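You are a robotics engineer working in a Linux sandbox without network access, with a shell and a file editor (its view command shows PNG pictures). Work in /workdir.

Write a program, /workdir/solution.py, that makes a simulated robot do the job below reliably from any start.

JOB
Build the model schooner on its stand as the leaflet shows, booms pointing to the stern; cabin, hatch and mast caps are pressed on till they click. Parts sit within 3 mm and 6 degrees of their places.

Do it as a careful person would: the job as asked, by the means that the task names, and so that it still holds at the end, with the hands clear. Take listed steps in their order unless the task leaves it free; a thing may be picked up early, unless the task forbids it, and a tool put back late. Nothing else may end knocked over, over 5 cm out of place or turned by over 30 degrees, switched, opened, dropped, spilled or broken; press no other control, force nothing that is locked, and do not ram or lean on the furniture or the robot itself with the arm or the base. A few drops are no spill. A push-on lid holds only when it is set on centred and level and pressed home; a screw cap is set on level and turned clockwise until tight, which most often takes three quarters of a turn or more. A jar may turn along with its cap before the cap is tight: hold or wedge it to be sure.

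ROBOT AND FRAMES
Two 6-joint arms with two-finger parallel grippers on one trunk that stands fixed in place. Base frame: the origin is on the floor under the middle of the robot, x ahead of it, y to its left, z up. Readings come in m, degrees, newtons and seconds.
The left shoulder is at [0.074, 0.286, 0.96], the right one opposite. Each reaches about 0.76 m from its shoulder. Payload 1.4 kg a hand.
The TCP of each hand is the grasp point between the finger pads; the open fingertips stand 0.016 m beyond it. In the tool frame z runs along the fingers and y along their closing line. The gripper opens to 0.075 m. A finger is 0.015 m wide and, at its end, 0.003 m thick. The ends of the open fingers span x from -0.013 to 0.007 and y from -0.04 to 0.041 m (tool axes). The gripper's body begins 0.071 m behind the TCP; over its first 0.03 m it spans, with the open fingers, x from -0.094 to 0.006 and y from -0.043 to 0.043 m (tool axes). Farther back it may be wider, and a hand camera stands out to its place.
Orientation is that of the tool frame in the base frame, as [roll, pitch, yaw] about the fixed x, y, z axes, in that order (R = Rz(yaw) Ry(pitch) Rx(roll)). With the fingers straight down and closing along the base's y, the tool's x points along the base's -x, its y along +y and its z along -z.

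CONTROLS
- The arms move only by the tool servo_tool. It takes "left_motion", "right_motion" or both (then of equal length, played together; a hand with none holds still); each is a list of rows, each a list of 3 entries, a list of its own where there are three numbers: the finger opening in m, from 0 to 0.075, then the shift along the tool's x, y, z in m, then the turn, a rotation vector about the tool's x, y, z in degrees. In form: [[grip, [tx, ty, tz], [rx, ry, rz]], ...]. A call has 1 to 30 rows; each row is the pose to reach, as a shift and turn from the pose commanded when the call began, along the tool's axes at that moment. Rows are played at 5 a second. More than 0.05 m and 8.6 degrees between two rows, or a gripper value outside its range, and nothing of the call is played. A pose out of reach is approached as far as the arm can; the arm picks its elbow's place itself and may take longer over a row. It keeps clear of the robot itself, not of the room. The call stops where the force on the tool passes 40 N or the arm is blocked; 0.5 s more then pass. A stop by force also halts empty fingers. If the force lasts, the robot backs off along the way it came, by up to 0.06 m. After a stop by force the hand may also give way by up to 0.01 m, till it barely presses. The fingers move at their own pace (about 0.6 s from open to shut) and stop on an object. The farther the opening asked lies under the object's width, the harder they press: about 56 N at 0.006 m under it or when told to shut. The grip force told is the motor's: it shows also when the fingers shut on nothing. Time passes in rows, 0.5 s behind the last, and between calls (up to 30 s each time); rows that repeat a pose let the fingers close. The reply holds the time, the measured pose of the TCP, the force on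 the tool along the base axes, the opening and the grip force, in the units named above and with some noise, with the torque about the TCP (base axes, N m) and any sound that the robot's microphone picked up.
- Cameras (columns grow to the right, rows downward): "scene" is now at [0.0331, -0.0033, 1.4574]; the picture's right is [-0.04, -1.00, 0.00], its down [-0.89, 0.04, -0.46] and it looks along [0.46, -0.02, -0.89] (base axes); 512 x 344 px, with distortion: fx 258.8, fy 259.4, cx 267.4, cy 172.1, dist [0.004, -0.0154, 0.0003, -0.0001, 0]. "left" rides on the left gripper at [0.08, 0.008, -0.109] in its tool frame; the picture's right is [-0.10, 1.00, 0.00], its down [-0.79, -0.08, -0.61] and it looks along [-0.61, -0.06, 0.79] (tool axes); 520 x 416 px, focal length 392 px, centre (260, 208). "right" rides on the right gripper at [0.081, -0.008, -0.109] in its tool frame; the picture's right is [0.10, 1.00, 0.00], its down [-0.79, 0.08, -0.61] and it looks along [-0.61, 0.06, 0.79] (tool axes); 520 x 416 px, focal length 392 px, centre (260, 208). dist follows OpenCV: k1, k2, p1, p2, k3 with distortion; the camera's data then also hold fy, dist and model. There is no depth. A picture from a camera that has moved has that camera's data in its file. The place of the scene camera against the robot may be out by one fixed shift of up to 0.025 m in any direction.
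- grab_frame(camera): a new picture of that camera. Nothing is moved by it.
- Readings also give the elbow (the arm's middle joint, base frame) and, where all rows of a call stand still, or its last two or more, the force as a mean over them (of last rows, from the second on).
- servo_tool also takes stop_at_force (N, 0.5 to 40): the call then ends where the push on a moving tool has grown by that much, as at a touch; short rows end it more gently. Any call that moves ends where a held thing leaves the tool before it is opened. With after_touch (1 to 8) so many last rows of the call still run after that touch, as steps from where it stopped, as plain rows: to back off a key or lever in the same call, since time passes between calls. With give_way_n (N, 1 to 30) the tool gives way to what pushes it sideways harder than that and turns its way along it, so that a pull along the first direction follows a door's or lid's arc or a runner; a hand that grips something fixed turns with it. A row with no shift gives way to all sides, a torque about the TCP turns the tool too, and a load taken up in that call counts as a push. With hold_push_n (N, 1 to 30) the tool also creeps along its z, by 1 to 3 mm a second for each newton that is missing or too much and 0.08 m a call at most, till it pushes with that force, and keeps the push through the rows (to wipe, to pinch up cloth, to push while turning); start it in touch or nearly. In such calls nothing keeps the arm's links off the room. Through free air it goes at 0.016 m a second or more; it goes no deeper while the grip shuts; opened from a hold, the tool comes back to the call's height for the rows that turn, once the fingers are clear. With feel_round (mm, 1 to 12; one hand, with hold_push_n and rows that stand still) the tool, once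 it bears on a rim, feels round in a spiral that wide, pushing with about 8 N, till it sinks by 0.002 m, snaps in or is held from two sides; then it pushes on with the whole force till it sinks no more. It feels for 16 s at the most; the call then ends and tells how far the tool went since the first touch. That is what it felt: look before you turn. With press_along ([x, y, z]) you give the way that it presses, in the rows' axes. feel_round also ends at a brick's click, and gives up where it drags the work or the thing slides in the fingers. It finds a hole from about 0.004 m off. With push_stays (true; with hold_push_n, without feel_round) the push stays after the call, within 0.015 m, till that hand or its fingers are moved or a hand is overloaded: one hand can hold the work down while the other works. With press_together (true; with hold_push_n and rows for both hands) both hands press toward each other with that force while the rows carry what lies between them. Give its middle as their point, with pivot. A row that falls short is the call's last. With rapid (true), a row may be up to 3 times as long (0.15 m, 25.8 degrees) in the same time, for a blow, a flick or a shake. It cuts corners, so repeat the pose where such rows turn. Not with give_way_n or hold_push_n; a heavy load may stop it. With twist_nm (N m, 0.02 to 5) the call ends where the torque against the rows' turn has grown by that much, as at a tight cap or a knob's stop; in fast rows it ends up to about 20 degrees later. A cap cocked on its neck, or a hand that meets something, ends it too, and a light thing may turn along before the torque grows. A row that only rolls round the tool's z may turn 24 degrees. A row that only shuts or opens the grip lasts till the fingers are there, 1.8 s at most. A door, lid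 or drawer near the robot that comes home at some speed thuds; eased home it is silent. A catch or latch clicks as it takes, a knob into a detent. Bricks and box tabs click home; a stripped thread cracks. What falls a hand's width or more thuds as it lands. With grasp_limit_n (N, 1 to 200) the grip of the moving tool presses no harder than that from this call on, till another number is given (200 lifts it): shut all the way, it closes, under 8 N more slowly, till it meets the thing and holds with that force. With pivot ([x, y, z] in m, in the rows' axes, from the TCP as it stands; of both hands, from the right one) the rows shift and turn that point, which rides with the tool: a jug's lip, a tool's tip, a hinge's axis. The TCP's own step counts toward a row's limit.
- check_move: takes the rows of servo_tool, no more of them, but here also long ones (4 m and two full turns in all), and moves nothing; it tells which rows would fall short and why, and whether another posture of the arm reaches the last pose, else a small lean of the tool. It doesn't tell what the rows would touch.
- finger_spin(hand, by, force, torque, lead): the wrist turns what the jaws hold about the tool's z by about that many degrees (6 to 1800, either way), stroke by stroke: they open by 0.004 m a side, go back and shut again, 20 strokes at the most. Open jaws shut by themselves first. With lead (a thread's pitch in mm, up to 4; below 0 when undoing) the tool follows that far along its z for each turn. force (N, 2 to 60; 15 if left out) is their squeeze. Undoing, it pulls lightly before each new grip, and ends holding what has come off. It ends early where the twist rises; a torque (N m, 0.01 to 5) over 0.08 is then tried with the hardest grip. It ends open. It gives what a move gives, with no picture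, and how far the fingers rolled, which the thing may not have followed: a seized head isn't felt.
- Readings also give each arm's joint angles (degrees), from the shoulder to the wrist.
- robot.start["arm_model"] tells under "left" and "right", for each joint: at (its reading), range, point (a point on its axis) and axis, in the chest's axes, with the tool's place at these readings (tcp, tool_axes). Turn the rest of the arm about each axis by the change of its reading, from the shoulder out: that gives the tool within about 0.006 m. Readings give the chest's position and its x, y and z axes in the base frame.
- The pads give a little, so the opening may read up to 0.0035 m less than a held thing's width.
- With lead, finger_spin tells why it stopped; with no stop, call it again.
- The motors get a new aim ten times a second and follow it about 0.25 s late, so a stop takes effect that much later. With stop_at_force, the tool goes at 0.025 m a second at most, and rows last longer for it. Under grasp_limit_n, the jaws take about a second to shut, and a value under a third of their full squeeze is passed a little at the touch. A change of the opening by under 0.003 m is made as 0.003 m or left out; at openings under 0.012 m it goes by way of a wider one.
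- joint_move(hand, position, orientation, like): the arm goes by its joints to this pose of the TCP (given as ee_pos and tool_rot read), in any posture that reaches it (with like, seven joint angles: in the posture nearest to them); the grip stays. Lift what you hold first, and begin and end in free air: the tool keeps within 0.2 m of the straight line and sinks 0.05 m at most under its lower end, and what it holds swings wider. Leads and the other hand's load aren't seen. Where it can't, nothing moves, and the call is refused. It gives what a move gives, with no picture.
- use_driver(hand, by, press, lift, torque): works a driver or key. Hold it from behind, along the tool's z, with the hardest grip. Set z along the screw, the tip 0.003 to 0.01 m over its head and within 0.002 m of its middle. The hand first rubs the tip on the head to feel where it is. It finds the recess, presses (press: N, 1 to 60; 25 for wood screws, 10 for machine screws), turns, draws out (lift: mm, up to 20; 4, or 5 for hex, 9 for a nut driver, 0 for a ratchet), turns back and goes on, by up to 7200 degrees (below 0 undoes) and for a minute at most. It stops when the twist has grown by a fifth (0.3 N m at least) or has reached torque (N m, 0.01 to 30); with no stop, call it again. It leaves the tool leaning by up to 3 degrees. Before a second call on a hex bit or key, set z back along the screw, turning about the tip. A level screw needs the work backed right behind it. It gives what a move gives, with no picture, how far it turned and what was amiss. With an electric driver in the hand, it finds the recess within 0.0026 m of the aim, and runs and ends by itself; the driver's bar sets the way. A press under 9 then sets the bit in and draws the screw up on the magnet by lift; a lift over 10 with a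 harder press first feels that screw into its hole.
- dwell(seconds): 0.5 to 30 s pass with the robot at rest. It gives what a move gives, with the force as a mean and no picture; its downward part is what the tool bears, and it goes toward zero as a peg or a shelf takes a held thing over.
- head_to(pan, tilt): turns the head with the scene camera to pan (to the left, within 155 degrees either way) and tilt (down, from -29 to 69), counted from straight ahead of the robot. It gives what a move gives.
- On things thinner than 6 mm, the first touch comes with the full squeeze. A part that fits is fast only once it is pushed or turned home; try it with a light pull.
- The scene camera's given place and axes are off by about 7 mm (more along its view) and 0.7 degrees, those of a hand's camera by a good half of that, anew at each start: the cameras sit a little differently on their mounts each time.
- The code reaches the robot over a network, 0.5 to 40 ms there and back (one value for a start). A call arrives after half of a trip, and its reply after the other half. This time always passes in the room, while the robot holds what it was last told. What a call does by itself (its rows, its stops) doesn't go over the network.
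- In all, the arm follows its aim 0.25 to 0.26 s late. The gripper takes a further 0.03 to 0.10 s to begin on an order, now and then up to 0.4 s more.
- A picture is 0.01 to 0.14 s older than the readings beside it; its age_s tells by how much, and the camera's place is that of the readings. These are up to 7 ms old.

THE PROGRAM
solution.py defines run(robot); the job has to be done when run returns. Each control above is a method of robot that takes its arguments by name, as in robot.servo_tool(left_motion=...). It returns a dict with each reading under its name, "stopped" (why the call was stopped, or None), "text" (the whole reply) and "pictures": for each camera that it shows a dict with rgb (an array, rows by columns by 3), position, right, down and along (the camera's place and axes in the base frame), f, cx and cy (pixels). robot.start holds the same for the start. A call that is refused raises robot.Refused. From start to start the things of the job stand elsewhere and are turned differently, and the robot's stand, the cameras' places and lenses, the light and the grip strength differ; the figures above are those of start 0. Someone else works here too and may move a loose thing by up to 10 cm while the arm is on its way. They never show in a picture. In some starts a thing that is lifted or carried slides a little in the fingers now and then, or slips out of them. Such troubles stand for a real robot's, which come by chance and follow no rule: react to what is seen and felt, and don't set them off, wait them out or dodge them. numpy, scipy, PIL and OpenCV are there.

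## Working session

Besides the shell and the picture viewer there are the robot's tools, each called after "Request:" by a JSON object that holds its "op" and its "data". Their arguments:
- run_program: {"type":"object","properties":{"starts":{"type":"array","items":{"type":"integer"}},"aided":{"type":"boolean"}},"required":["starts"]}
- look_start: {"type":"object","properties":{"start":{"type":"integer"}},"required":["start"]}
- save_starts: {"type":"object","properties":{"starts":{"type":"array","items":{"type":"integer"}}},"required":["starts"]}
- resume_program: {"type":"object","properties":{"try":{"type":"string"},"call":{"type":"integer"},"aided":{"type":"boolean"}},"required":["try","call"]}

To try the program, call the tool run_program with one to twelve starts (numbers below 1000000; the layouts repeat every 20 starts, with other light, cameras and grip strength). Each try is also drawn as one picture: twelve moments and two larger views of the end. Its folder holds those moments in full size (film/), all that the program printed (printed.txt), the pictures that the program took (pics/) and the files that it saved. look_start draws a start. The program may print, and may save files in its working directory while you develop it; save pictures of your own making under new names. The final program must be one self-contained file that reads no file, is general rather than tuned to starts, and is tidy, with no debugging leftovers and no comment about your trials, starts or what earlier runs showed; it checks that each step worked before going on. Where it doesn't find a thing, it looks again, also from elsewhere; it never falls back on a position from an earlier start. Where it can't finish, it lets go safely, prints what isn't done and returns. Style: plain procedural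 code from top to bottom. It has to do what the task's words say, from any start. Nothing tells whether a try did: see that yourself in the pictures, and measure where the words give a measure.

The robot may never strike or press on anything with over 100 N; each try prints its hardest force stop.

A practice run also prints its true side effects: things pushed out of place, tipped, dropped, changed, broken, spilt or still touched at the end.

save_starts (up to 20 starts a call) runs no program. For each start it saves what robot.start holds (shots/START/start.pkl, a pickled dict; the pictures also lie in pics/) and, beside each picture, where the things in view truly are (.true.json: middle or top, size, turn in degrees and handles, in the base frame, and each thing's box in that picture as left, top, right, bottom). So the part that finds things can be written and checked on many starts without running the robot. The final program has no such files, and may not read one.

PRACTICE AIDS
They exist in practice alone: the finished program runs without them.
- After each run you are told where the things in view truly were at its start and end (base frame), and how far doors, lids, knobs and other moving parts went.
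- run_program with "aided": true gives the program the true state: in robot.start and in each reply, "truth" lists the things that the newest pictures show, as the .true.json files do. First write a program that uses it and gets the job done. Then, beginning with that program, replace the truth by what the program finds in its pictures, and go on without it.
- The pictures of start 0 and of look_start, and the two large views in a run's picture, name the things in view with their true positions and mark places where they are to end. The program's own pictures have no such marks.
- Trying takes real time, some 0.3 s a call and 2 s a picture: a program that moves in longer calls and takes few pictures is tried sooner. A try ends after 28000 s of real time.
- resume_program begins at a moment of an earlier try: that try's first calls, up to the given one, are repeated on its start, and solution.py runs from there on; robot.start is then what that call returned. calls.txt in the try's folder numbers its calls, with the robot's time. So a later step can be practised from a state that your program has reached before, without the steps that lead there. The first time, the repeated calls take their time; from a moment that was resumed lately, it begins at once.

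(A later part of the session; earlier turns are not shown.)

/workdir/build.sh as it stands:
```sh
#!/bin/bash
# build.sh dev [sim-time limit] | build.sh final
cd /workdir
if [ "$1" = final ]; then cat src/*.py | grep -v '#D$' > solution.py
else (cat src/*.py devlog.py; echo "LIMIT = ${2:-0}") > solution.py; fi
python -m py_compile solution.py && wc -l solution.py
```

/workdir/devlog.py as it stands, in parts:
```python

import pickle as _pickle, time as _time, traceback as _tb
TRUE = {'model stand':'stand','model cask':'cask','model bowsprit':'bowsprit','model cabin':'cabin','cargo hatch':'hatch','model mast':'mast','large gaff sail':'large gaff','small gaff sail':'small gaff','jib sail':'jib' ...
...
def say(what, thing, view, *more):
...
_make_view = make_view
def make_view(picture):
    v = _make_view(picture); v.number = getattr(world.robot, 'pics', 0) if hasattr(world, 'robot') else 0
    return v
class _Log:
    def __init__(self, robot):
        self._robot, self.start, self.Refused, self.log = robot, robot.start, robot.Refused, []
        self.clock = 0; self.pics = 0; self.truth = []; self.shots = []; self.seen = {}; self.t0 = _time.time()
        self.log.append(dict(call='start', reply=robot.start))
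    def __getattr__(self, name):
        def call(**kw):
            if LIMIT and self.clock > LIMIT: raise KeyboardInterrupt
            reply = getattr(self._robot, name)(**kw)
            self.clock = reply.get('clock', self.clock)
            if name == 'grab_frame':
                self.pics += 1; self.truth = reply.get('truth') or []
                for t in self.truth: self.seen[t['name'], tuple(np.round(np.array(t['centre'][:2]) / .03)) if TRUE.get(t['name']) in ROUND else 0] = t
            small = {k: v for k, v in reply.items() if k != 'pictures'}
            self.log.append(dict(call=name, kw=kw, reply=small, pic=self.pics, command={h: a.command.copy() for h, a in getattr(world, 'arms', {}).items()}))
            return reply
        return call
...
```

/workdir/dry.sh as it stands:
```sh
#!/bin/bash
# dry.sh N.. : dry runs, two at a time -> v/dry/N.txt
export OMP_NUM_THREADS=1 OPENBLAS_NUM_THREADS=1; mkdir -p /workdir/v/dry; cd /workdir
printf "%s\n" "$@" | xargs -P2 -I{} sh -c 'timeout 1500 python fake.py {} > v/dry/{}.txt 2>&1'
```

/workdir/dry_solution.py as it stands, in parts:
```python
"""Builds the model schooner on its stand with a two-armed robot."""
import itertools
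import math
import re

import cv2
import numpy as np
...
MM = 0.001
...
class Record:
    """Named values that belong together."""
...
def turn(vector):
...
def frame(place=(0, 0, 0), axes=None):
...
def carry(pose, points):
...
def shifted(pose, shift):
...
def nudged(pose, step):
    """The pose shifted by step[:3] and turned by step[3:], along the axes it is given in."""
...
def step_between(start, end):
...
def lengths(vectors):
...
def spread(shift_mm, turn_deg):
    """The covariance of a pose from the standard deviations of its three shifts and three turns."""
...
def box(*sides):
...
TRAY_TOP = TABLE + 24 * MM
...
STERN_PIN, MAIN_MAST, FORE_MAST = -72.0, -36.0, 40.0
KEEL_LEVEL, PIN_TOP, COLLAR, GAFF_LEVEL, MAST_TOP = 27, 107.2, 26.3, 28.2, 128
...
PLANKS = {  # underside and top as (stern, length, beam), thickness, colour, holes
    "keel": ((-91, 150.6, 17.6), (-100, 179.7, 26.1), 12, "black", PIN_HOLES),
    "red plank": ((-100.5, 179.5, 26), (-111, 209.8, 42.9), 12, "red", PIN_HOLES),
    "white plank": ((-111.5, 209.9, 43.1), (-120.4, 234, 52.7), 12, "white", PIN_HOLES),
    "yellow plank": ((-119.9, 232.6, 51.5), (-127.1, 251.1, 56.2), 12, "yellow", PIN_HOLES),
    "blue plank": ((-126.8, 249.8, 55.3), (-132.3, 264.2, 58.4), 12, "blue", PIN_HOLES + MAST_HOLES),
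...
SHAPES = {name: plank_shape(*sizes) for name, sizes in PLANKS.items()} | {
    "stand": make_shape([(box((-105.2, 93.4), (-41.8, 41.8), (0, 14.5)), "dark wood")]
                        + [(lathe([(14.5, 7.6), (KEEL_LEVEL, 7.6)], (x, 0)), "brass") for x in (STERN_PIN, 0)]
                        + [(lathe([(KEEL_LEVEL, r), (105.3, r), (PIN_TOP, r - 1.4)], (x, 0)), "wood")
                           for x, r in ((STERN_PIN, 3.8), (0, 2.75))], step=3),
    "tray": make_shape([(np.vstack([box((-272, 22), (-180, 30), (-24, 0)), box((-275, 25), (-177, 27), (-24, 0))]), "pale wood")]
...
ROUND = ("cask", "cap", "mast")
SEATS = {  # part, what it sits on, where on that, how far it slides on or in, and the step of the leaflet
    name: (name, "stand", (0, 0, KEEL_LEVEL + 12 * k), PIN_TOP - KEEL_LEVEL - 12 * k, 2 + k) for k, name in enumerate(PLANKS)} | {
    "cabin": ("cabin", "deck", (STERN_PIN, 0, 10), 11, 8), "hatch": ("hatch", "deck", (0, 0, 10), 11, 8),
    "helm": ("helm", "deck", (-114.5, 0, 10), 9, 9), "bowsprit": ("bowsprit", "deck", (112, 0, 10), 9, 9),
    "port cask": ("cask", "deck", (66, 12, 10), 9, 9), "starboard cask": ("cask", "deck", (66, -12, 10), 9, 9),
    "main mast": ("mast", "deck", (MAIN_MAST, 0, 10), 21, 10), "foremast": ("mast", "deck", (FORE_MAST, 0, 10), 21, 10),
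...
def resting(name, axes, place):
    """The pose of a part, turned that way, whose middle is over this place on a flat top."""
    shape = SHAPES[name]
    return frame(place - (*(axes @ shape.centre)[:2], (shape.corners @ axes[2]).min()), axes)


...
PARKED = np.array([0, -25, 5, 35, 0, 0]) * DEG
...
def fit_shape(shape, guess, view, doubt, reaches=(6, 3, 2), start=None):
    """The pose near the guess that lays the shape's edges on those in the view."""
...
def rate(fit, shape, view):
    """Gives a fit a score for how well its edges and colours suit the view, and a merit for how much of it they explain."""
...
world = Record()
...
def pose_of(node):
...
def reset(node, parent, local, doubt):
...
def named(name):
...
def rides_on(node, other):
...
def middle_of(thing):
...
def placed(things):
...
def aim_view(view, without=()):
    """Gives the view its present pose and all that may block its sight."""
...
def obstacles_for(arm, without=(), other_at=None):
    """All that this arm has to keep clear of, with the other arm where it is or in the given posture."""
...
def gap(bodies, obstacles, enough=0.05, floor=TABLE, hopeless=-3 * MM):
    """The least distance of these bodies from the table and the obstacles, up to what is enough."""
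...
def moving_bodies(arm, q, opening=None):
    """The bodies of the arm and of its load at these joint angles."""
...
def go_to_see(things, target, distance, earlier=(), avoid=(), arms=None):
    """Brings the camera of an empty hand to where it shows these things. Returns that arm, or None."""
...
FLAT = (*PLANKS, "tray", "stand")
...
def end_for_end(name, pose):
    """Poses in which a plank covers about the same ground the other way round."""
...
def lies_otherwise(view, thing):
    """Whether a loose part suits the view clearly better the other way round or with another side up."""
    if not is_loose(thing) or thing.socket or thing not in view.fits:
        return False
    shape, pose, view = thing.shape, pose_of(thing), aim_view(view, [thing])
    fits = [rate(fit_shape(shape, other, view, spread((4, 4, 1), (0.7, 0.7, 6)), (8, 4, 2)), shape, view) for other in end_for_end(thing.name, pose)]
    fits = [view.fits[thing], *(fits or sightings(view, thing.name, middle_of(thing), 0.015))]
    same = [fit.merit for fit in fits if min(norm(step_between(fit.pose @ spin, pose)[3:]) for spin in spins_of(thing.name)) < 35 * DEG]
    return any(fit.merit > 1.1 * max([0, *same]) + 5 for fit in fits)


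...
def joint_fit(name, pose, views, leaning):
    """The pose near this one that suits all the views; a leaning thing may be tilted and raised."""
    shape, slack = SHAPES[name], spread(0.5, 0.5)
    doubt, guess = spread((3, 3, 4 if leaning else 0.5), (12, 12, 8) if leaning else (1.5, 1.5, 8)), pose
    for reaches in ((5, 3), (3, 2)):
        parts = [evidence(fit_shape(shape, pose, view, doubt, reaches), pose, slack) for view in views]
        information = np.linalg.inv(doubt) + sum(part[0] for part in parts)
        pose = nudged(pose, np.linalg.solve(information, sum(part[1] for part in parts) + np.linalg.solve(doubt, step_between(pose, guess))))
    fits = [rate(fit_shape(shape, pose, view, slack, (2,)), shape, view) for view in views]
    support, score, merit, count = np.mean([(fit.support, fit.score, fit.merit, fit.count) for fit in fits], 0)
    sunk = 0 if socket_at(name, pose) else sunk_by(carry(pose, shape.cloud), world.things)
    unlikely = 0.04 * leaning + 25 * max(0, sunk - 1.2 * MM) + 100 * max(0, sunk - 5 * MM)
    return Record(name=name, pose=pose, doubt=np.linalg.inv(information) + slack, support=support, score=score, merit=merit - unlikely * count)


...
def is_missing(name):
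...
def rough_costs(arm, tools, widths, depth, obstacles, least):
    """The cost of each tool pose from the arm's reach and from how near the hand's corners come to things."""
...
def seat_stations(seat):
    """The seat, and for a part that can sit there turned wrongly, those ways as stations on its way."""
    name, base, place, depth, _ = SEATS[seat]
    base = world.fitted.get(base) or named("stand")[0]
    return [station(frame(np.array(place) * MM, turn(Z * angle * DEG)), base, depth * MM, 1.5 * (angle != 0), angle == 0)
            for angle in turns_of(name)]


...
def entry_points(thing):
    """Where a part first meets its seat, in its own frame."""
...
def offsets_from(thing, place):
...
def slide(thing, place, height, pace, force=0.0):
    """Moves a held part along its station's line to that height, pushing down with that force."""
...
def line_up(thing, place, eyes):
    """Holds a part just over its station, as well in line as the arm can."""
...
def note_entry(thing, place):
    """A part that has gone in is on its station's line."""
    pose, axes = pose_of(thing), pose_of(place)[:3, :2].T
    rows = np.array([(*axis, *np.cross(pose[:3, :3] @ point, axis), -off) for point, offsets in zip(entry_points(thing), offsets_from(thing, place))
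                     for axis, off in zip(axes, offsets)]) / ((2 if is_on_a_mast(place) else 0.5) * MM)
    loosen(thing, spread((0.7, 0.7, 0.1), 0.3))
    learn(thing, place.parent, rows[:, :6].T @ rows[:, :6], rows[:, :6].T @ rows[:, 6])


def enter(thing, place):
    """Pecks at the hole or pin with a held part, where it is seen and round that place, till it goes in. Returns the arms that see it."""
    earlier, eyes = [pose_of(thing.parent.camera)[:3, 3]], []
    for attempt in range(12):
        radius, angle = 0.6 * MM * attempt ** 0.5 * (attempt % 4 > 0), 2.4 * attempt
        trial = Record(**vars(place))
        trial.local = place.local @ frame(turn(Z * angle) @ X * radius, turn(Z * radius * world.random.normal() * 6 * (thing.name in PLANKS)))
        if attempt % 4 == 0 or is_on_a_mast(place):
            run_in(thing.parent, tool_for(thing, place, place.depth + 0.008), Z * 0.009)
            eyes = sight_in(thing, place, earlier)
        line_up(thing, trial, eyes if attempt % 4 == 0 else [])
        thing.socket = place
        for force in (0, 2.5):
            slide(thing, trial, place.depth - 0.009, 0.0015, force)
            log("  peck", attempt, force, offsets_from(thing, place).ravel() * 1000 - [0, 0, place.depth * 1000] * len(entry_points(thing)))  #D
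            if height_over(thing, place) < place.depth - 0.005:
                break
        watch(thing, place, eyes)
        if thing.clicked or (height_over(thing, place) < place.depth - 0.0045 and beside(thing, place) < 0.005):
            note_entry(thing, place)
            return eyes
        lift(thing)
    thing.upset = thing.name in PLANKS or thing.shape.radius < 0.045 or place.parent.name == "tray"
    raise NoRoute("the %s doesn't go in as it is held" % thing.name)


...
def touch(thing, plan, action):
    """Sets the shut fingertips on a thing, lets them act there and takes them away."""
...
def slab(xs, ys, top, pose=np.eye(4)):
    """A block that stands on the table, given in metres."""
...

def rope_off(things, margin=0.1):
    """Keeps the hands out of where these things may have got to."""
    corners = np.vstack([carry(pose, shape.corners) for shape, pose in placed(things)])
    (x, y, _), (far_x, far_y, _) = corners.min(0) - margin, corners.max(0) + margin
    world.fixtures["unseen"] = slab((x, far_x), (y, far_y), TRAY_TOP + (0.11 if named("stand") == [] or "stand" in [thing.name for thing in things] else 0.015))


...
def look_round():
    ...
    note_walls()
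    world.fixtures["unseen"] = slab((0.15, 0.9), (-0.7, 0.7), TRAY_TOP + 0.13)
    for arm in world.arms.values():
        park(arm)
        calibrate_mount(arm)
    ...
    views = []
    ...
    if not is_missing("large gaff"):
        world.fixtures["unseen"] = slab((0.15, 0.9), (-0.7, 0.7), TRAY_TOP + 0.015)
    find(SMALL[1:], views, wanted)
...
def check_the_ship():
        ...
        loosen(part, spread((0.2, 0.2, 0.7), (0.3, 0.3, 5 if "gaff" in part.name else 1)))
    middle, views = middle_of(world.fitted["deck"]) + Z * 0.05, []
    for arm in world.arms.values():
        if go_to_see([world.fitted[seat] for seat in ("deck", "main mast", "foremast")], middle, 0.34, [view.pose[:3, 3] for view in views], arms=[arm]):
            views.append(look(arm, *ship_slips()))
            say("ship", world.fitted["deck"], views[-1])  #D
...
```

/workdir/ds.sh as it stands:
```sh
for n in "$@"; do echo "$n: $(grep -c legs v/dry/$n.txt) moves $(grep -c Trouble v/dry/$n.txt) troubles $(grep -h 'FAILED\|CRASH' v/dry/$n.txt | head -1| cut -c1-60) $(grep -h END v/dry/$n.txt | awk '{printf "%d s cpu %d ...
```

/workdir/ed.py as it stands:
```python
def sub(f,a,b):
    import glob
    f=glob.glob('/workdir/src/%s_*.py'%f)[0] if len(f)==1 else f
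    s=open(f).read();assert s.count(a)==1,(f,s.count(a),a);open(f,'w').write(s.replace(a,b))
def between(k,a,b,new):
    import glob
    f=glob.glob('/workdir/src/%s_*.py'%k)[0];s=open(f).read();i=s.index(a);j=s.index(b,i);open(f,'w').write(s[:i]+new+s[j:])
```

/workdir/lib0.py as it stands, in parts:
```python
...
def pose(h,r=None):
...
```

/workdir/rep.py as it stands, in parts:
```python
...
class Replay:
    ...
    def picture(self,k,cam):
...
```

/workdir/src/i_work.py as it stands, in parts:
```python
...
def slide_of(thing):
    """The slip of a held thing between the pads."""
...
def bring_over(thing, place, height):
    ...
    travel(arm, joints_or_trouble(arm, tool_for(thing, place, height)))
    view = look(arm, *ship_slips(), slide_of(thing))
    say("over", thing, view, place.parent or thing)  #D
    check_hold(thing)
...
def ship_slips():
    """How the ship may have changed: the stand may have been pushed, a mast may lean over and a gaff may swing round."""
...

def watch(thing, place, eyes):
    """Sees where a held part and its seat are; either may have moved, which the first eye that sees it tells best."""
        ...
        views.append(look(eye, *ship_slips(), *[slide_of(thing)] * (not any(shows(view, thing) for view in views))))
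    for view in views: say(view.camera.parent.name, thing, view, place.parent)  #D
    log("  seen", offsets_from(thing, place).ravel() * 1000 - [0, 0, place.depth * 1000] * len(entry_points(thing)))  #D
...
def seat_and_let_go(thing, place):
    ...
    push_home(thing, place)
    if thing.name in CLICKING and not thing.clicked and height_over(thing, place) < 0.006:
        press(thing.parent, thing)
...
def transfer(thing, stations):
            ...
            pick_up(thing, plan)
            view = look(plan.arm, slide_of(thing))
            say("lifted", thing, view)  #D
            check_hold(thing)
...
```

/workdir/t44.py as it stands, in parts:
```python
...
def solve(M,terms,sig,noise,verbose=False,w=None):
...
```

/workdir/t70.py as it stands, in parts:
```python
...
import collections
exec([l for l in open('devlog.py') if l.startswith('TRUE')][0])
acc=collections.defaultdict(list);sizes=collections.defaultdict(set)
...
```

```bash
cd /workdir && sed -n 60,225p src/a_geom.py; cat src/d_vision.py; awk 'length>150 {print FILENAME":"FNR": "$0}' src/*.py | grep -v '#D$'
```

```text
def carry(pose, points):
    return np.asarray(points) @ pose[:3, :3].T + pose[:3, 3]


def shifted(pose, shift):
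    return frame(pose[:3, 3] + shift, pose[:3, :3])


def nudged(pose, step):
    """The pose shifted by step[:3] and turned by step[3:], along the axes it is given in."""
    return frame(pose[:3, 3] + step[:3], turn(step[3:]) @ pose[:3, :3])


def step_between(start, end):
    return np.concatenate([end[:3, 3] - start[:3, 3], turn_of(end[:3, :3] @ start[:3, :3].T)])


def lever(arm):
    """Turns a nudge about one point into the same nudge about a point that far from it."""
    matrix = np.eye(6)
    matrix[:3, 3:] = [[0, arm[2], -arm[1]], [-arm[2], 0, arm[0]], [arm[1], -arm[0], 0]]
    return matrix


def both(axes):
    """Turns both halves of a nudge by these axes."""
    matrix = np.zeros((6, 6))
    matrix[:3, :3] = matrix[3:, 3:] = axes
    return matrix


def norm(vector):
    return math.sqrt(np.vdot(vector, vector))


def dots(one, two):
    return np.einsum("...i,...i", one, two)


def lengths(vectors):
    return np.sqrt(dots(vectors, vectors))


def unit(vector):
    return np.asarray(vector, float) / max(norm(vector), 1e-12)


def heading(vector):
    return np.arctan2(vector[1], vector[0])


def wrap(angle):
    return (angle + np.pi) % (2 * np.pi) - np.pi


def spread(shift_mm, turn_deg):
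    """The covariance of a pose from the standard deviations of its three shifts and three turns."""
    return np.diag(np.concatenate([np.broadcast_to(shift_mm, 3) * MM, np.broadcast_to(turn_deg, 3) * DEG]) ** 2)


# ---------------------------------------------------------------- shapes, given in mm

def box(*sides):
    return np.array(list(itertools.product(*sides)), float)


def lathe(profile, at=(0, 0), sides=20):
    """Corner points of a round body from its (height, radius) profile."""
    angles = (np.arange(sides) + 0.5) * 2 * np.pi / sides
    grow = 2 / (1 + np.cos(np.pi / sides))
    return np.array([(at[0] + grow * r * np.cos(a), at[1] + grow * r * np.sin(a), z) for z, r in profile for a in angles])


def square(profile, at=(0, 0)):
    return np.vstack([box((at[0] - r, at[0] + r), (at[1] - r, at[1] + r), (z,)) for z, r in profile])


def rod(start, end, radius):
    axis = np.subtract(end, start)
    axes = Rotation.align_vectors([axis], [Z])[0].as_matrix()
    return lathe([(0, radius), (norm(axis), radius)], sides=10) @ axes.T + start


def ring_mark(centre, radius, normal=Z, corners=16):
    """Outline of a hole or a painted spot; with four corners it is a square of that half width."""
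    angles = (np.arange(corners) + 0.5) * 2 * np.pi / corners
    first = X if abs(normal[0]) < 0.5 else Y
    radius = radius * (2 ** 0.5 if corners == 4 else 1.01)
    points = centre + radius * (np.outer(np.cos(angles), first) + np.outer(np.sin(angles), np.cross(normal, first)))
    return points, np.asarray(normal, float)


def skin_points(hull, pitch):
    """Points spread over the faces of a convex hull, each with its normal."""
    random, triangles = np.random.default_rng(0), hull.points[hull.simplices]
    areas = lengths(np.cross(triangles[:, 1] - triangles[:, 0], triangles[:, 2] - triangles[:, 0]))
    picks = random.choice(len(areas), min(math.ceil(hull.area / pitch ** 2), 400), p=areas / areas.sum())
    return [(random.dirichlet(np.ones(3)) @ triangles[k], hull.equations[k, :3]) for k in picks]


def make_shape(bodies, marks=(), step=2.0, creases=True):
    """A shape from convex bodies (points, colour) and dark marks, with points along all edges."""
    edges, solids, skin = [], [], []
    for points, colour in bodies:
        hull = ConvexHull(points)
        planes, face = np.unique(hull.equations.round(5) + 0.0, axis=0, return_inverse=True)
        face = face.ravel()
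        for i, (corners, beside) in enumerate(zip(hull.simplices, hull.neighbors)):
            for k, j in enumerate(beside):
                if j > i and face[i] != face[j]:
                    a, b = np.delete(corners, k)
                    first, second = planes[face[i], :3], planes[face[j], :3]
                    edges.append((points[a], points[b], first, second, int(creases and first @ second < 0.75), len(solids)))
        skin += [(*point * MM, *normal, len(solids)) for point, normal in skin_points(hull, 1.6 * step)]
        solids.append(Record(points=points[hull.vertices] * MM, planes=planes * (1, 1, 1, MM), colour=colour,
                             weight=hull.volume * WEIGHT_OF_WOOD))
    for points, normal in marks:
        edges += [(a, b, normal, normal, 2, -1) for a, b in zip(points, np.roll(points, -1, 0))]
    rows = []
    for a, b, first, second, kind, owner in edges:
        length = norm(b - a)
        pitch = min(step, 2.0) if kind == 2 else step
        count = max(1, round(length / pitch))
        for t in (np.arange(count) + 0.5) / count:
            rows.append([*(a + t * (b - a)) * MM, *(b - a) / length, *first, *second, kind, min(1, length / pitch), owner])
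    rows = np.array(rows)
    corners = np.vstack([solid.points for solid in solids])
    centre = (corners.min(0) + corners.max(0)) / 2
    shape = Record(solids=solids, marks=[(points * MM, normal) for points, normal in marks], corners=corners,
                   centre=centre, radius=lengths(corners - centre).max(), bounds=box(*zip(corners.min(0) - MM, corners.max(0) + MM), [1]),
                   planes=np.vstack([solid.planes for solid in solids]),
                   starts=np.cumsum([0] + [len(solid.planes) for solid in solids[:-1]]))
    heights = np.maximum.reduceat(rows[:, :3] @ shape.planes[:, :3].T + shape.planes[:, 3], shape.starts, axis=1)
    owners = rows[:, 14].astype(int)
    alike = np.array([[i != j and a.colour == b.colour for j, b in enumerate(solids)] for i, a in enumerate(solids)])
    seams = ((heights < 0.05 * MM) & alike[owners]).any(1) & (owners >= 0)
    rows = rows[(heights.min(1) > -0.2 * MM) & ~seams]
    shape.points, shape.tangents, shape.first, shape.second = (rows[:, k:k + 3] for k in (0, 3, 6, 9))
    shape.kinds, shape.shares, shape.owners = rows[:, 12], rows[:, 13], rows[:, 14].astype(int)
    shape.skin = np.array(skin)
    cloud = np.vstack([corners, shape.points])
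    shape.cloud = cloud[np.unique(np.floor(cloud / (min(step, 3) * MM)), axis=0, return_index=True)[1]]
    return shape


def clearance(shape, points):
    """A lower bound of each point's distance from the shape; negative inside."""
    heights = points @ shape.planes[:, :3].T + shape.planes[:, 3]
    return np.maximum.reduceat(heights, shape.starts, axis=1).min(1)


def hidden_by(shape, points, eye, margin):
    """Which points the shape, grown by the margin, hides from the eye."""
    rays = eye - points
    along = (dots(shape.centre - points, rays) / dots(rays, rays)).clip(0, 1)
    near = lengths(points + along[:, None] * rays - shape.centre) < shape.radius + 2 * MM
    hidden = np.zeros(len(points), bool)
    if near.any():
        of_points = np.float32(shape.planes[:, :3] @ points[near].T + (shape.planes[:, 3:] - margin))
        of_eye = np.float32(shape.planes[:, :3] @ eye + shape.planes[:, 3] - margin)[:, None]
        whole = abs(of_points - of_eye) + 1e-12
        outside = [np.maximum.reduceat(np.maximum(height, 0) / whole, shape.starts) for height in (of_points, of_eye)]
        hidden[near] = (outside[0] + outside[1] < 1).any(0)
    return hidden


# ---------------------------------------------------------------- fitting shapes to pictures

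GREY = np.full(3, 1 / 3, np.float32)


def make_view(picture):
    """A picture without distortion; its pose and what blocks its sight are set by the caller."""
    rgb, focal, centre = picture["rgb"], picture["f"], np.array([picture["cx"], picture["cy"]]) - 0.5
    if "dist" in picture:
        old = np.array([[focal, 0, centre[0]], [0, picture["fy"], centre[1]], [0, 0, 1]])
        new = np.array([[focal, 0, centre[0]], [0, focal, centre[1]], [0, 0, 1]])
        rgb = cv2.undistort(rgb, old, np.asarray(picture["dist"], float), None, new)
    axes = Rotation.from_matrix(np.array([picture["right"], picture["down"], picture["along"]]).T).as_matrix()
    return Record(rgb=rgb, image=cv2.GaussianBlur(rgb.astype(np.float32), (0, 0), 0.6), focal=focal, centre=centre,
                  size=np.array(rgb.shape[1::-1]), pose=frame(picture["position"], axes), blockers=[], fields={})


def project(view, points):
    local = (np.asarray(points) - view.pose[:3, 3]) @ view.pose[:3, :3]
    return local[..., :2] / np.maximum(local[..., 2:], 1e-3) * view.focal + view.centre


def on_level(view, pixels, height):
    """Where the rays through these pixels meet the level plane at that height."""
    flat = (np.asarray(pixels, float) - view.centre) / view.focal
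    rays = np.concatenate([flat, np.ones_like(flat[..., :1])], -1) @ view.pose[:3, :3].T
    return view.pose[:3, 3] + rays * (height - view.pose[2, 3]) / np.minimum(rays[..., 2:], -1e-3)


def pixels_at(image, pixels):
    pixels = np.asarray(pixels, np.float32)
    return cv2.remap(image, pixels[..., 0], pixels[..., 1], cv2.INTER_LINEAR, borderMode=cv2.BORDER_REPLICATE)


def in_the_way(view, points):
    """The blockers that may come between the camera and these points."""
    if not view.blockers or not len(points):
        return []
    back = inverse(view.pose)[:3]
    x, y, depth = back[:, :3] @ points.T + back[:, 3:]
    x, y = x / depth, y / depth
    sides = np.array([(1, 0, -x.min()), (-1, 0, x.max()), (0, 1, -y.min()), (0, -1, y.max()), (0, 0, -1)]) @ back
    sides[4, 3] += depth.max()
    inside = np.array([shape.bounds @ pose.T for shape, pose in view.blockers]) @ sides.T > 0
    return itertools.compress(view.blockers, inside.any(1).all(1))


def in_sight(view, points):
    """Which points show in the view; lying on a blocker doesn't hide them."""
    pixels, rays = project(view, points), view.pose[:3, 3] - points
    seen = np.logical_and(*((pixels > 3) & (pixels < view.size - 4)).T)
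    points = points + rays * (2.2 * MM / lengths(rays))[:, None]
    for shape, pose in in_the_way(view, points[seen]):
        if seen.any():
            back = inverse(pose)
            seen[seen] = ~hidden_by(shape, carry(back, points[seen]), carry(back, view.pose[:3, 3]), 0.5 * MM)
    return seen


def visible_edges(shape, pose, view):
    """Edge points of the shape that the view shows: their indices, pixels and picture normals."""
    eye = carry(inverse(pose), view.pose[:3, 3])
    rays = eye - shape.points
    depths = lengths(rays)
    first, second = dots(rays, shape.first) / depths, dots(rays, shape.second) / depths
    outline = (first > 0) != (second > 0)
    index = np.flatnonzero(outline | ((shape.kinds > 0) & (first > 0.12) & (second > 0.12)))
    index = index[in_sight(view, carry(pose, shape.points[index]))]
    index = index[~hidden_by(shape, shape.points[index], eye, -0.15 * MM)]
    pixels = project(view, carry(pose, shape.points[index]))
    along = project(view, carry(pose, shape.points[index] + shape.tangents[index] * MM)) - pixels
    length = lengths(along) + 1e-9
    weights = shape.shares[index] * np.minimum(1, length * depths[index] / (view.focal * MM))
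    weights *= np.where(outline[index] | (shape.kinds[index] == 2), 1, 0.5)
    return Record(index=index, pixels=pixels, normals=along[:, ::-1] * (1, -1) / length[:, None], weights=weights)


def edge_profiles(view, edges, reach):
    """Edge strength, 0 to 1, across each edge point from -reach to reach pixels in half pixels."""
    offsets = np.arange(-2 * reach - 2, 2 * reach + 3) / 2
    across = edges.pixels[:, None] + offsets[:, None] * edges.normals[:, None]
    along = (edges.normals[:, ::-1] * (1, -1))[:, None] * 1.3
    left, middle, right = (pixels_at(view.image, across + k * along) for k in (-1, 0, 1))
    colours = (left + middle + right) / 3
    normal, lengthwise = lengths(colours[:, 4:] - colours[:, :-4]), lengths(right - left)[:, 2:-2]
    return np.maximum(normal - 0.35 * lengthwise, 0) / np.sqrt(colours[:, 2:-2] @ GREY + 15)


def edge_candidates(view, edges, reach):
    """Up to three likely places of each edge along its normal, with their strengths."""
    strength = edge_profiles(view, edges, reach)
    low, middle, high = strength[:, :-2], strength[:, 1:-1], strength[:, 2:]
    peaks = np.where((middle >= low) & (middle > high), middle, 0)
    best = np.argsort(-peaks, axis=1)[:, :3]
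    low, middle, high, peaks = (np.take_along_axis(a, best, 1) for a in (low, middle, high, peaks))
    fraction = np.clip((low - high) / np.minimum(2 * (low - 2 * middle + high), -1e-6), -0.5, 0.5)
    relative = np.sqrt(peaks / (peaks[:, :1] + 1e-6))
    return (best + 1 + fraction) / 2 - reach, peaks ** 2 / (peaks ** 2 + 1.0) * relative


def edge_slopes(view, pose, points, normals):
    """How far each edge point moves along its picture normal with each part of a nudge of the pose."""
    arms = points @ pose[:3, :3].T
    local = (arms + pose[:3, 3] - view.pose[:3, 3]) @ view.pose[:3, :3]
    rate = np.column_stack([normals, -dots(normals, local[:, :2]) / local[:, 2]]) * (view.focal / local[:, 2:])
    rate = rate @ view.pose[:3, :3].T
    return np.hstack([rate, np.cross(arms, rate)])


def fit_shape(shape, guess, view, doubt, reaches=(6, 3, 2), start=None):
    """The pose near the guess that lays the shape's edges on those in the view."""
    pose = guess if start is None else start
    prior = np.linalg.inv(doubt)
    fit = Record(pose=pose, support=0.0, count=0.0, information=np.zeros((6, 6)), pull=np.zeros(6))
    for reach in reaches:
        edges = visible_edges(shape, pose, view)
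        if edges.weights.sum() < 2:
            break
        places, strengths = edge_candidates(view, edges, reach)
        points, rows = shape.points[edges.index], np.arange(len(places))
        for width in np.maximum(reach * np.array([0.6, 0.4, 0.3, 0.22]), 0.7):
            gaps = places - dots(project(view, carry(pose, points)) - edges.pixels, edges.normals)[:, None]
            votes = strengths / (1 + (gaps / width) ** 2) ** 2
            pick = votes.argmax(1)
            weights = votes[rows, pick] * edges.weights
            fit.count, fit.support = edges.weights.sum(), weights.sum() / edges.weights.sum()
            weights *= 6 / (1 + weights.sum() / 30)
            slopes = edge_slopes(view, pose, points, edges.normals)
            fit.information, fit.pull = slopes.T @ (slopes * weights[:, None]), slopes.T @ (weights * gaps[rows, pick])
            step = np.linalg.solve(fit.information + prior, fit.pull + prior @ step_between(pose, guess))
            fit.pull -= fit.information @ step
            fit.pose = pose = nudged(pose, step)
    return fit


def edge_field(image, blur):
    """For each pixel how strongly an edge runs in which direction, as three layers."""
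    image = cv2.GaussianBlur(image, (0, 0), 0.7 * blur)
    dx, dy = (cv2.Sobel(image, -1, *order, scale=blur / 4) for order in ((1, 0), (0, 1)))
    field = np.array([dots(dx, dx), dots(dx, dy), dots(dy, dy)])
    return field / (field[0] + field[2] + 3 * (image @ GREY + 15))


def windows(layers, reach):
    """The square round each pixel of each layer."""
    padded = np.pad(layers, ((0, 0), (reach, reach), (reach, reach)))
    return np.moveaxis(np.lib.stride_tricks.sliding_window_view(padded, (2 * reach + 1,) * 2, axis=(1, 2)), 0, 2)


def edge_scores(squares, edges):
    """How much edge is found under these edge points, for each shift of them."""
    (u, v), (a, b) = edges.pixels.round().astype(int).T, edges.normals.T
    return np.tensordot(np.float32([a * a - 0.3, 2 * a * b, b * b - 0.3] * edges.weights).T, squares[v, u], 2)


def peak_of(scores):
    return np.array(np.unravel_index(scores.argmax(), scores.shape)[::-1])


def shift_scores(view, edges, reach):
    """How much of these edges is found in the view, for each shift of them up to that many pixels."""
    blur = max(1, round(reach / 16))
    if blur not in view.fields:
        view.fields[blur] = windows(edge_field(view.image, blur), 16 * blur + 8)
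    middle = slice(16 * blur + 8 - reach, 16 * blur + 9 + reach)
    return edge_scores(view.fields[blur][..., middle, middle], edges) / (edges.weights.sum() + 4)


PALETTE = {  # logarithms of red over green, of green over blue and of the brightness; how much the saturation varies
    "black": (0.05, 0.05, 4.5, 0), "red": (0.8, 0.11, 4.74, 0.2), "white": (0.05, 0.09, 5.35, 0),
    "yellow": (0.19, 1.15, 4.96, 0.2), "blue": (-0.28, -0.42, 4.7, 0.25), "green": (-0.42, 0.52, 4.76, 0.2),
    "pale wood": (0.23, 0.46, 4.97, 0.05), "wood": (0.44, 0.55, 4.6, 0.15), "dark wood": (0.41, 0.31, 4.2, 0.15),
    "brass": (0.35, 0.95, 4.7, 0.22), "cloth": (0.07, 0.14, 5.25, 0), "table": (0.22, 0.3, 4.73, 0.05)}


def likeness(pixels, colour):
    """How well these pixels go with a colour in any light, from 0 to 1."""
    red, green, blue = np.moveaxis(np.log(pixels + 12), -1, 0)
    *mean, varies = PALETTE[colour]
    ways = np.array([(0.05, 0.08, -0.42), (varies * mean[0], varies * mean[1], 0)])
    off = np.stack([red - green, green - blue, (red + green + blue) / 3], -1) - mean - 0.5 * ways[0]
    return np.exp(-dots(off @ np.linalg.inv(np.diag([0.06, 0.07, 0.2]) ** 2 + ways.T @ ways), off) / 2)


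def colour_share(pixels, colour):
    """How sure it is that these pixels have that colour and don't show the table or the tray; sunlight may bleach any colour."""
    own = likeness(pixels, colour)
    share = own / (own + 0.02 + sum(likeness(pixels, other) for other in ("table", "pale wood") if other != colour))
    return np.float32(np.maximum(share, (0.5 + 0.1 * (pixels[..., 1] > 240)) * (pixels[..., 0] > 241)))


def visible_skin(shape, pose, view):
    """The pixels of surface points that the view shows, and their colours."""
    eye = carry(inverse(pose), view.pose[:3, 3])
    rays = eye - shape.skin[:, :3]
    facing = dots(rays, shape.skin[:, 3:6]) / lengths(rays)
    skin = shape.skin[facing > 0.15 + 0.7 * (np.arange(len(rays)) * 0.618 % 1)]
    skin = skin[in_sight(view, carry(pose, skin[:, :3])) & ~hidden_by(shape, skin[:, :3], eye, -0.15 * MM)]
    return project(view, carry(pose, skin[:, :3])), np.array([solid.colour for solid in shape.solids])[skin[:, 6].astype(int)]


def rate(fit, shape, view):
    """Gives a fit a score for how well its edges and colours suit the view, and a merit for how much of it they explain."""
    pixels, colours = visible_skin(shape, fit.pose, view)
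    coloured = sum(colour_share(pixels_at(view.image, pixels[colours == colour][None]), colour).sum() for colour in set(colours))
    fit.score = fit.support * fit.count / (fit.count + 4) + 0.4 * coloured / max(len(pixels), 1)
    fit.merit = (fit.support - 0.25) * fit.count + 0.3 * (coloured - 0.4 * len(pixels))
    return fit


src/h_plan.py:454:         options += zip(costs + strains + rough_costs(arm, frame(Z * 0.002) @ tools, 0 * costs, 0, obstacles_for(arm, [thing, *without], PARKED), 0) / 10,
src/i_work.py:198:     reset(thing, None, shifted(pose_of(place.rest or place), step_between(pose_of(place), pose_of(thing))[:3] * (1, 1, 0)), spread((2, 2, 0.3), (0.5, 0.5, 3)))
src/j_main.py:17:     world.fixtures["unseen"] = slab((x, far_x), (y, far_y), TRAY_TOP + (0.11 if named("stand") == [] or "stand" in [thing.name for thing in things] else 0.015))
src/j_main.py:419:         if go_to_see([world.fitted[seat] for seat in ("deck", "main mast", "foremast")], middle, 0.34, [view.pose[:3, 3] for view in views], arms=[arm]):
```

```bash
cd /workdir && grep -l "\.marks" *.py | grep -v solution | head; python - <<'E'
from ed import *
sub('a','''    shape = Record(solids=solids, marks=[(points * MM, normal) for points, normal in marks], corners=corners,
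                   centre=centre, radius=lengths(corners - centre).max(), bounds=box(*zip(corners.min(0) - MM, corners.max(0) + MM), [1]),
                   planes=np.vstack([solid.planes for solid in solids]),
''','''    shape = Record(solids=solids, corners=corners, centre=centre, radius=lengths(corners - centre).max(),
                   bounds=box(*zip(corners.min(0) - MM, corners.max(0) + MM), [1]), planes=np.vstack([solid.planes for solid in solids]),
''')
sub('a','''"""Builds the model schooner on its stand with a two-armed robot."""''','''"""Builds the model schooner on its stand with a two-armed robot.

The parts are found by fitting their shapes to the cameras' pictures; the same fits correct the arms' readings.
In the leaflet's order each part is gripped, turned by regrips if need be, brought to its seat while the other
hand's camera watches, pushed home and checked. What has slipped or been moved is looked for and fitted again.
"""''')
sub('d','''    return Record(rgb=rgb, image=cv2''','''    return Record(image=cv2''')
sub('devlog.py','''v = _make_view(picture); ''','''v = _make_view(picture); v.rgb = picture['rgb']; ''')
sub('devlog.py','''class _Log:''','''_look = look
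def look(*a):
    global _seen
    _seen = _look(*a)
    return _seen
class _Log:''')
sub('i','''    view = look(arm, *ship_slips(), slide_of(thing))
    say("over", thing, view, place.parent or thing)  #D''','''    look(arm, *ship_slips(), slide_of(thing))
    say("over", thing, _seen, place.parent or thing)  #D''')
sub('i','''            view = look(plan.arm, slide_of(thing))
            say("lifted", thing, view)  #D''','''            look(plan.arm, slide_of(thing))
            say("lifted", thing, _seen)  #D''')
s=open('src/i_work.py').read()
s=s.replace('def watch(thing, place, eyes):','def watch(thing, eyes):').replace('watch(thing, place, eyes)','watch(thing, eyes)')
s=s.replace('''    for view in views: say(view.camera.parent.name''','''    place = _sys._getframe(1).f_locals["place"]  #D
    for view in views: say(view.camera.parent.name''')
open('src/i_work.py','w').write(s)
sub('devlog.py','import pickle as _pickle,','import sys as _sys, pickle as _pickle,')
sub('i','''    reset(thing, None, shifted(pose_of(place.rest or place), step_between(pose_of(place), pose_of(thing))[:3] * (1, 1, 0)), spread((2, 2, 0.3), (0.5, 0.5, 3)))
''','''    miss = step_between(pose_of(place), pose_of(thing))[:3] * (1, 1, 0)
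    reset(thing, None, shifted(pose_of(place.rest or place), miss), spread((2, 2, 0.3), (0.5, 0.5, 3)))
''')
sub('h','''        options += zip(costs + strains + rough_costs(arm, frame(Z * 0.002) @ tools, 0 * costs, 0, obstacles_for(arm, [thing, *without], PARKED), 0) / 10,
                       itertools.repeat(arm), tools)
''','''        cramps = rough_costs(arm, frame(Z * 0.002) @ tools, 0 * costs, 0, obstacles_for(arm, [thing, *without], PARKED), 0)
        options += zip(costs + strains + cramps / 10, itertools.repeat(arm), tools)
''')
sub('j','''    world.fixtures["unseen"] = slab((x, far_x), (y, far_y), TRAY_TOP + (0.11 if named("stand") == [] or "stand" in [thing.name for thing in things] else 0.015))
''','''    tall = is_missing("stand") or any(thing.name == "stand" for thing in things)
    world.fixtures["unseen"] = slab((x, far_x), (y, far_y), TRAY_TOP + (0.11 if tall else 0.015))
''')
sub('j','''    middle, views = middle_of(world.fitted["deck"]) + Z * 0.05, []
    for arm in world.arms.values():
        if go_to_see([world.fitted[seat] for seat in ("deck", "main mast", "foremast")], middle, 0.34, [view.pose[:3, 3] for view in views], arms=[arm]):
''','''    rig, views = [world.fitted[seat] for seat in ("deck", "main mast", "foremast")], []
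    for arm in world.arms.values():
        if go_to_see(rig, middle_of(rig[0]) + Z * 0.05, 0.34, [view.pose[:3, 3] for view in views], arms=[arm]):
''')
between('b','SEATS = {','CLICKING','''SEATS = {  # in the leaflet's order: the part, what it sits on, where on that, and how far it slides on or in
    **{name: (name, "stand", (0, 0, KEEL_LEVEL + 12 * k), PIN_TOP - KEEL_LEVEL - 12 * k) for k, name in enumerate(PLANKS)},
    "cabin": ("cabin", "deck", (STERN_PIN, 0, 10), 11),
    "hatch": ("hatch", "deck", (0, 0, 10), 11),
    "helm": ("helm", "deck", (-114.5, 0, 10), 9),
    "bowsprit": ("bowsprit", "deck", (112, 0, 10), 9),
    "port cask": ("cask", "deck", (66, 12, 10), 9),
    "starboard cask": ("cask", "deck", (66, -12, 10), 9),
    "main mast": ("mast", "deck", (MAIN_MAST, 0, 10), 21),
    "foremast": ("mast", "deck", (FORE_MAST, 0, 10), 21),
    "large gaff": ("large gaff", "main mast", (0, 0, GAFF_LEVEL), MAST_TOP - GAFF_LEVEL),
    "small gaff": ("small gaff", "foremast", (0, 0, GAFF_LEVEL), MAST_TOP - GAFF_LEVEL),
    "jib": ("jib", "deck", (91, 0, 10), 9),
    "main cap": ("cap", "main mast", (0, 0, MAST_TOP - 8), 8),
    "fore cap": ("cap", "foremast", (0, 0, MAST_TOP - 8), 8),
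}
''')
sub('h','name, base, place, depth, _ = SEATS[seat]','name, base, place, depth = SEATS[seat]')
E
grep -n "SEATS\[" fake.py fin.py st.py | head; awk 'length>140 {print FILENAME":"FNR": "$0}' src/*.py | grep -v '#D$'
```

```text
src/e_world.py:265:     fits = [rate(fit_shape(shape, pose, view, doubt, (min(reach, 6), 3, 2) if reach > 3 else (3, 2), start), shape, view) for start in starts]
src/e_world.py:321:     groups = [[thing for thing in world.things if rides_on(thing, slip[0]) and not any(rides_on(thing, later[0]) for later in slips[k + 1:])]
src/f_motion.py:232:     if not alone and goal is not PARKED and min(gap(moving_bodies(arm, q), bodies, floor=0) for q in np.linspace(goal, arm.q, 5)[:-1]) < 0.02:
src/g_find.py:30:     tops = [(carry(pose_of(thing), thing.shape.solids[0].points), thing.shape.solids[0].colour) for thing in world.things if thing.name in FLAT]
src/g_find.py:170:     return [pose @ frame(X * (2 * shape.centre[0] - share * shape.radius), turn(Z * np.pi)) for share in (0.1, 0.18, 0.26, 0.34) if name in PLANKS]
src/g_find.py:178:     fits = [rate(fit_shape(shape, other, view, spread((4, 4, 1), (0.7, 0.7, 6)), (8, 4, 2)), shape, view) for other in end_for_end(thing.name, pose)]
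src/g_find.py:214:         pose = nudged(pose, np.linalg.solve(information, sum(part[1] for part in parts) + np.linalg.solve(doubt, step_between(pose, guess))))
src/g_find.py:219:     return Record(name=name, pose=pose, doubt=np.linalg.inv(information) + slack, support=support, score=score, merit=merit - unlikely * count)
src/h_plan.py:27:     + [(X * flip, 68, (22, 1.6 * side, 6), (0, 1, 3), 2, sorted((-45 * side * flip, -64 * side * flip))) for side in (1, -1) for flip in (1, -1)],
src/h_plan.py:58:     """Tool poses that pinch this patch and keep clear of the rest of the part, with a cost for doing either barely, and where they touch."""
src/h_plan.py:132:     costs[index] += np.where((tips > 1.6 * least) & (rest > 3 * least), 0.3 * (1 + tools[index, 2, 2]) + 2.5 * np.maximum(0, 1 - tips / 0.005) ** 2
src/h_plan.py:394:     """The least bothersome grip on a thing in this pose, with those of the others that have to go for it and the room that the arm needs."""
src/i_work.py:292:     rows = np.array([(*axis, *np.cross(pose[:3, :3] @ point, axis), -off) for point, offsets in zip(entry_points(thing), offsets_from(thing, place))
src/i_work.py:304:         trial.local = place.local @ frame(turn(Z * angle) @ X * radius, turn(Z * radius * world.random.normal() * 6 * (thing.name in PLANKS)))
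src/j_main.py:90:     world.fixtures["unseen"] = slab((0.15, 0.9), (-0.7, 0.7), TRAY_TOP + (0.11 if is_missing("stand") or is_missing("large gaff") else 0.015))
```

```bash
cd /workdir && python - <<'E'
from ed import *
sub('e','''    fits = [rate(fit_shape(shape, pose, view, doubt, (min(reach, 6), 3, 2) if reach > 3 else (3, 2), start), shape, view) for start in starts]
''','''    reaches = (min(reach, 6), 3, 2) if reach > 3 else (3, 2)
    fits = [rate(fit_shape(shape, pose, view, doubt, reaches, start), shape, view) for start in starts]
''')
sub('e','''    groups = [[thing for thing in world.things if rides_on(thing, slip[0]) and not any(rides_on(thing, later[0]) for later in slips[k + 1:])]
              for k, slip in enumerate(slips)]
''','''    riders = [[thing for thing in world.things if rides_on(thing, slip[0])] for slip in slips]
    groups = [[thing for thing in group if not any(thing in later for later in riders[k + 1:])] for k, group in enumerate(riders)]
''')
sub('f','''    if not alone and goal is not PARKED and min(gap(moving_bodies(arm, q), bodies, floor=0) for q in np.linspace(goal, arm.q, 5)[:-1]) < 0.02:
''','''    rooms = (gap(moving_bodies(arm, q), bodies, floor=0) for q in np.linspace(goal, arm.q, 5)[:-1])
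    if not alone and goal is not PARKED and min(rooms) < 0.02:
''')
sub('g','''    tops = [(carry(pose_of(thing), thing.shape.solids[0].points), thing.shape.solids[0].colour) for thing in world.things if thing.name in FLAT]
''','''    flats = placed(thing for thing in world.things if thing.name in FLAT)
    tops = [(carry(pose, shape.solids[0].points), shape.solids[0].colour) for shape, pose in flats]
''')
sub('g','''    shape = SHAPES[name]
    return [pose @ frame(X * (2 * shape.centre[0] - share * shape.radius), turn(Z * np.pi)) for share in (0.1, 0.18, 0.26, 0.34) if name in PLANKS]
''','''    shape, shares = SHAPES[name], (0.1, 0.18, 0.26, 0.34) if name in PLANKS else ()
    return [pose @ frame(X * (2 * shape.centre[0] - share * shape.radius), turn(Z * np.pi)) for share in shares]
''')
sub('g','''    shape, pose, view = thing.shape, pose_of(thing), aim_view(view, [thing])
    fits = [rate(fit_shape(shape, other, view, spread((4, 4, 1), (0.7, 0.7, 6)), (8, 4, 2)), shape, view) for other in end_for_end(thing.name, pose)]
''','''    shape, pose, view, doubt = thing.shape, pose_of(thing), aim_view(view, [thing]), spread((4, 4, 1), (0.7, 0.7, 6))
    fits = [rate(fit_shape(shape, other, view, doubt, (8, 4, 2)), shape, view) for other in end_for_end(thing.name, pose)]
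''')
sub('g','''        pose = nudged(pose, np.linalg.solve(information, sum(part[1] for part in parts) + np.linalg.solve(doubt, step_between(pose, guess))))
''','''        pull = np.linalg.solve(doubt, step_between(pose, guess)) + sum(part[1] for part in parts)
        pose = nudged(pose, np.linalg.solve(information, pull))
''')
sub('g','''    unlikely = 0.04 * leaning + 25 * max(0, sunk - 1.2 * MM) + 100 * max(0, sunk - 5 * MM)
    return Record(name=name, pose=pose, doubt=np.linalg.inv(information) + slack, support=support, score=score, merit=merit - unlikely * count)
''','''    merit -= count * (0.04 * leaning + 25 * max(0, sunk - 1.2 * MM) + 100 * max(0, sunk - 5 * MM))
    return Record(name=name, pose=pose, doubt=np.linalg.inv(information) + slack, support=support, score=score, merit=merit)
''')
sub('h','''    + [(X * flip, 68, (22, 1.6 * side, 6), (0, 1, 3), 2, sorted((-45 * side * flip, -64 * side * flip))) for side in (1, -1) for flip in (1, -1)],
''','''    + [(X * flip, 68, (22, 1.6 * side, 6), (0, 1, 3), 2, sorted((-45 * side * flip, -64 * side * flip)))
       for side in (1, -1) for flip in (1, -1)],
''')
sub('h','''    """Tool poses that pinch this patch and keep clear of the rest of the part, with a cost for doing either barely, and where they touch."""''',
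'''    """Tool poses that pinch this patch and keep clear of the rest of the part; a cost for doing either barely; where they touch."""''')
sub('h','''    costs[index] += np.where((tips > 1.6 * least) & (rest > 3 * least), 0.3 * (1 + tools[index, 2, 2]) + 2.5 * np.maximum(0, 1 - tips / 0.005) ** 2
                             + np.maximum(0, 1 - rest / 0.02) ** 2, np.inf)
''','''    cramps = 2.5 * np.maximum(0, 1 - tips / 0.005) ** 2 + np.maximum(0, 1 - rest / 0.02) ** 2
    costs[index] += np.where((tips > 1.6 * least) & (rest > 3 * least), 0.3 * (1 + tools[index, 2, 2]) + cramps, np.inf)
''')
sub('h','''    """The least bothersome grip on a thing in this pose, with those of the others that have to go for it and the room that the arm needs."""''',
'''    """The least bothersome grip on a thing in this pose, with the others that have to go for it and the room that the arm needs."""''')
sub('i','''    pose, axes = pose_of(thing), pose_of(place)[:3, :2].T
    rows = np.array([(*axis, *np.cross(pose[:3, :3] @ point, axis), -off) for point, offsets in zip(entry_points(thing), offsets_from(thing, place))
''','''    points, axes = entry_points(thing) @ pose_of(thing)[:3, :3].T, pose_of(place)[:3, :2].T
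    rows = np.array([(*axis, *np.cross(point, axis), -off) for point, offsets in zip(points, offsets_from(thing, place))
''')
sub('i','''        trial = Record(**vars(place))
        trial.local = place.local @ frame(turn(Z * angle) @ X * radius, turn(Z * radius * world.random.normal() * 6 * (thing.name in PLANKS)))
''','''        aim, yaw = Record(**vars(place)), radius * world.random.normal() * 6 * (thing.name in PLANKS)
        aim.local = place.local @ frame(turn(Z * angle) @ X * radius, turn(Z * yaw))
''')
sub('i','line_up(thing, trial,','line_up(thing, aim,')
sub('i','slide(thing, trial,','slide(thing, aim,')
sub('j','''def rope_off(things''','''def keep_high(height):
    """Keeps the hands that high over the tray's top everywhere, while not all things are known."""
    world.fixtures["unseen"] = slab((0.15, 0.9), (-0.7, 0.7), TRAY_TOP + height)


def rope_off(things''')
sub('j','''    world.fixtures["unseen"] = slab((0.15, 0.9), (-0.7, 0.7), TRAY_TOP + (0.11 if is_missing("stand") or is_missing("large gaff") else 0.015))
''','''    keep_high(0.11 if is_missing("stand") or is_missing("large gaff") else 0.015)
''')
sub('j','''world.fixtures["unseen"] = slab((0.15, 0.9), (-0.7, 0.7), TRAY_TOP + 0.13)''','keep_high(0.13)')
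sub('j','''world.fixtures["unseen"] = slab((0.15, 0.9), (-0.7, 0.7), TRAY_TOP + 0.015)''','keep_high(0.015)')
E
./build.sh dev 0; cp solution.py dry_solution.py; time FAST=1 ./dry.sh 2 10 12 13 14 18; ./ds.sh 2 10 12 13 14 18; cp -r src src_v9; ./build.sh dev 4800
```

```text
3183 solution.py
2: 9 moves 9 troubles   21 TROUBLE CRASH solution.py", line 3066, in persist 32 s cpu 22 fitted 0
10: 9 moves 9 troubles   20 TROUBLE CRASH Traceback (most recent call last): 33 s cpu 7 fitted 0
12: 9 moves 9 troubles   22 TROUBLE CRASH solution.py", line 3066, in persist 60 s cpu 8 fitted 0
13: 9 moves 9 troubles   20 TROUBLE CRASH solution.py", line 3066, in persist 44 s cpu 9 fitted 0
14: 9 moves 9 troubles   19 TROUBLE CRASH Traceback (most recent call last): 31 s cpu 4 fitted 0
18: 9 moves 9 troubles   20 TROUBLE CRASH Traceback (most recent call last): 45 s cpu 12 fitted 0
3183 solution.py
real	0m36.803s
user	1m1.244s
sys	0m1.838s
```

```bash
cd /workdir && grep -m1 -A16 CRASH v/dry/10.txt | cut -c1-150; grep -n "look\b\|say\b\|watch" fake.py
```

```text
  20 TROUBLE CRASH Traceback (most recent call last):
  File "/workdir/dry_solution.py", line 3066, in persist
    return step(*arguments)
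  File "/workdir/dry_solution.py", line 2962, in place_the_stand
    move(stand, [place])
    ~~~~^^^^^^^^^^^^^^^^
  File "/workdir/dry_solution.py", line 2919, in move
    return transfer(thing, stations)
  File "/workdir/dry_solution.py", line 2550, in transfer
    say("lifted", thing, _seen)  #D
                         ^^^^^
NameError: name '_seen' is not defined

  20 site [465.3  23.6] -66 3.7
  20 stand right legs 1  value 3.1 width 5.5 tilt 31 to [465.3  23.6 740. ]
Trouble: name '_seen' is not defined
  23 TROUBLE CRASH  return transfer(thing, stations)
67:def fake_look(arm,*slips):
79:g.update(SAVE=False,look=fake_look,say=lambda *a:0,report_seat=lambda *a:0,grasp=fake_grasp,press=fake_press,let_go=fake_let_go,log=quiet,aim_for=lambda arm,q,push:np.clip(q-(arm.errors*error_terms(arm,q)).sum(0),LOWEST,HIGHEST),search=lambda *a:0,forget=lambda t:(print("FORGET",t.name),vars(t).update(upset=False,misses=0)),lies_otherwise=lambda *a:False,note_trim=lambda *a:0)
```

```bash
cd /workdir && sed -i 's/^_look = look$/_look, _seen = look, None/' devlog.py && ./build.sh dev 0; cp solution.py dry_solution.py; time FAST=1 ./dry.sh 2 10 12 13 14 18; ./ds.sh 2 10 12 13 14 18; ./build.sh dev 4800; cat st.py | head -30
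```

```text
3183 solution.py
2: 21 moves 1 troubles  815 s cpu 56 fitted 19
10: 26 moves 2 troubles  926 s cpu 63 fitted 19
12: 25 moves 1 troubles  905 s cpu 43 fitted 19
13: 27 moves 2 troubles  968 s cpu 59 fitted 19
14: 24 moves 0 troubles  845 s cpu 40 fitted 19
18: 27 moves 2 troubles  981 s cpu 62 fitted 19
3183 solution.py
"""load a saved world: from st import *; W('016_start166','keel')"""
import pickle,glob,time,sys,numpy as np
np.set_printoptions(precision=1,suppress=True,linewidth=200)
exec(compile(''.join(open(f).read() for f in sorted(glob.glob('/workdir/src/*.py'))),'all','exec'),globals())
def log(*a): print(*a)
class _U(pickle.Unpickler):
    def persistent_load(s,k): return Record if k=='Record' else None if k=='robot' else PLATFORM if k=='PLATFORM' else SHAPES[k]
def W(run,seat=None):
    f=run if seat is None else sorted(glob.glob('/workdir/runs/%s/state_%s_*.pkl'%(run,seat)))[0]
    vars(world).clear();vars(world).update(dict(sought=[])|_U(open(f,'rb')).load())
    for t in world.things: vars(t).setdefault('upset',False)
def rpy(P): return np.r_[P[:3,3]*1000,Rotation.from_matrix(P[:3,:3]).as_euler('xyz',degrees=True)]
real	3m4.707s
user	5m16.858s
sys	0m6.025s
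```

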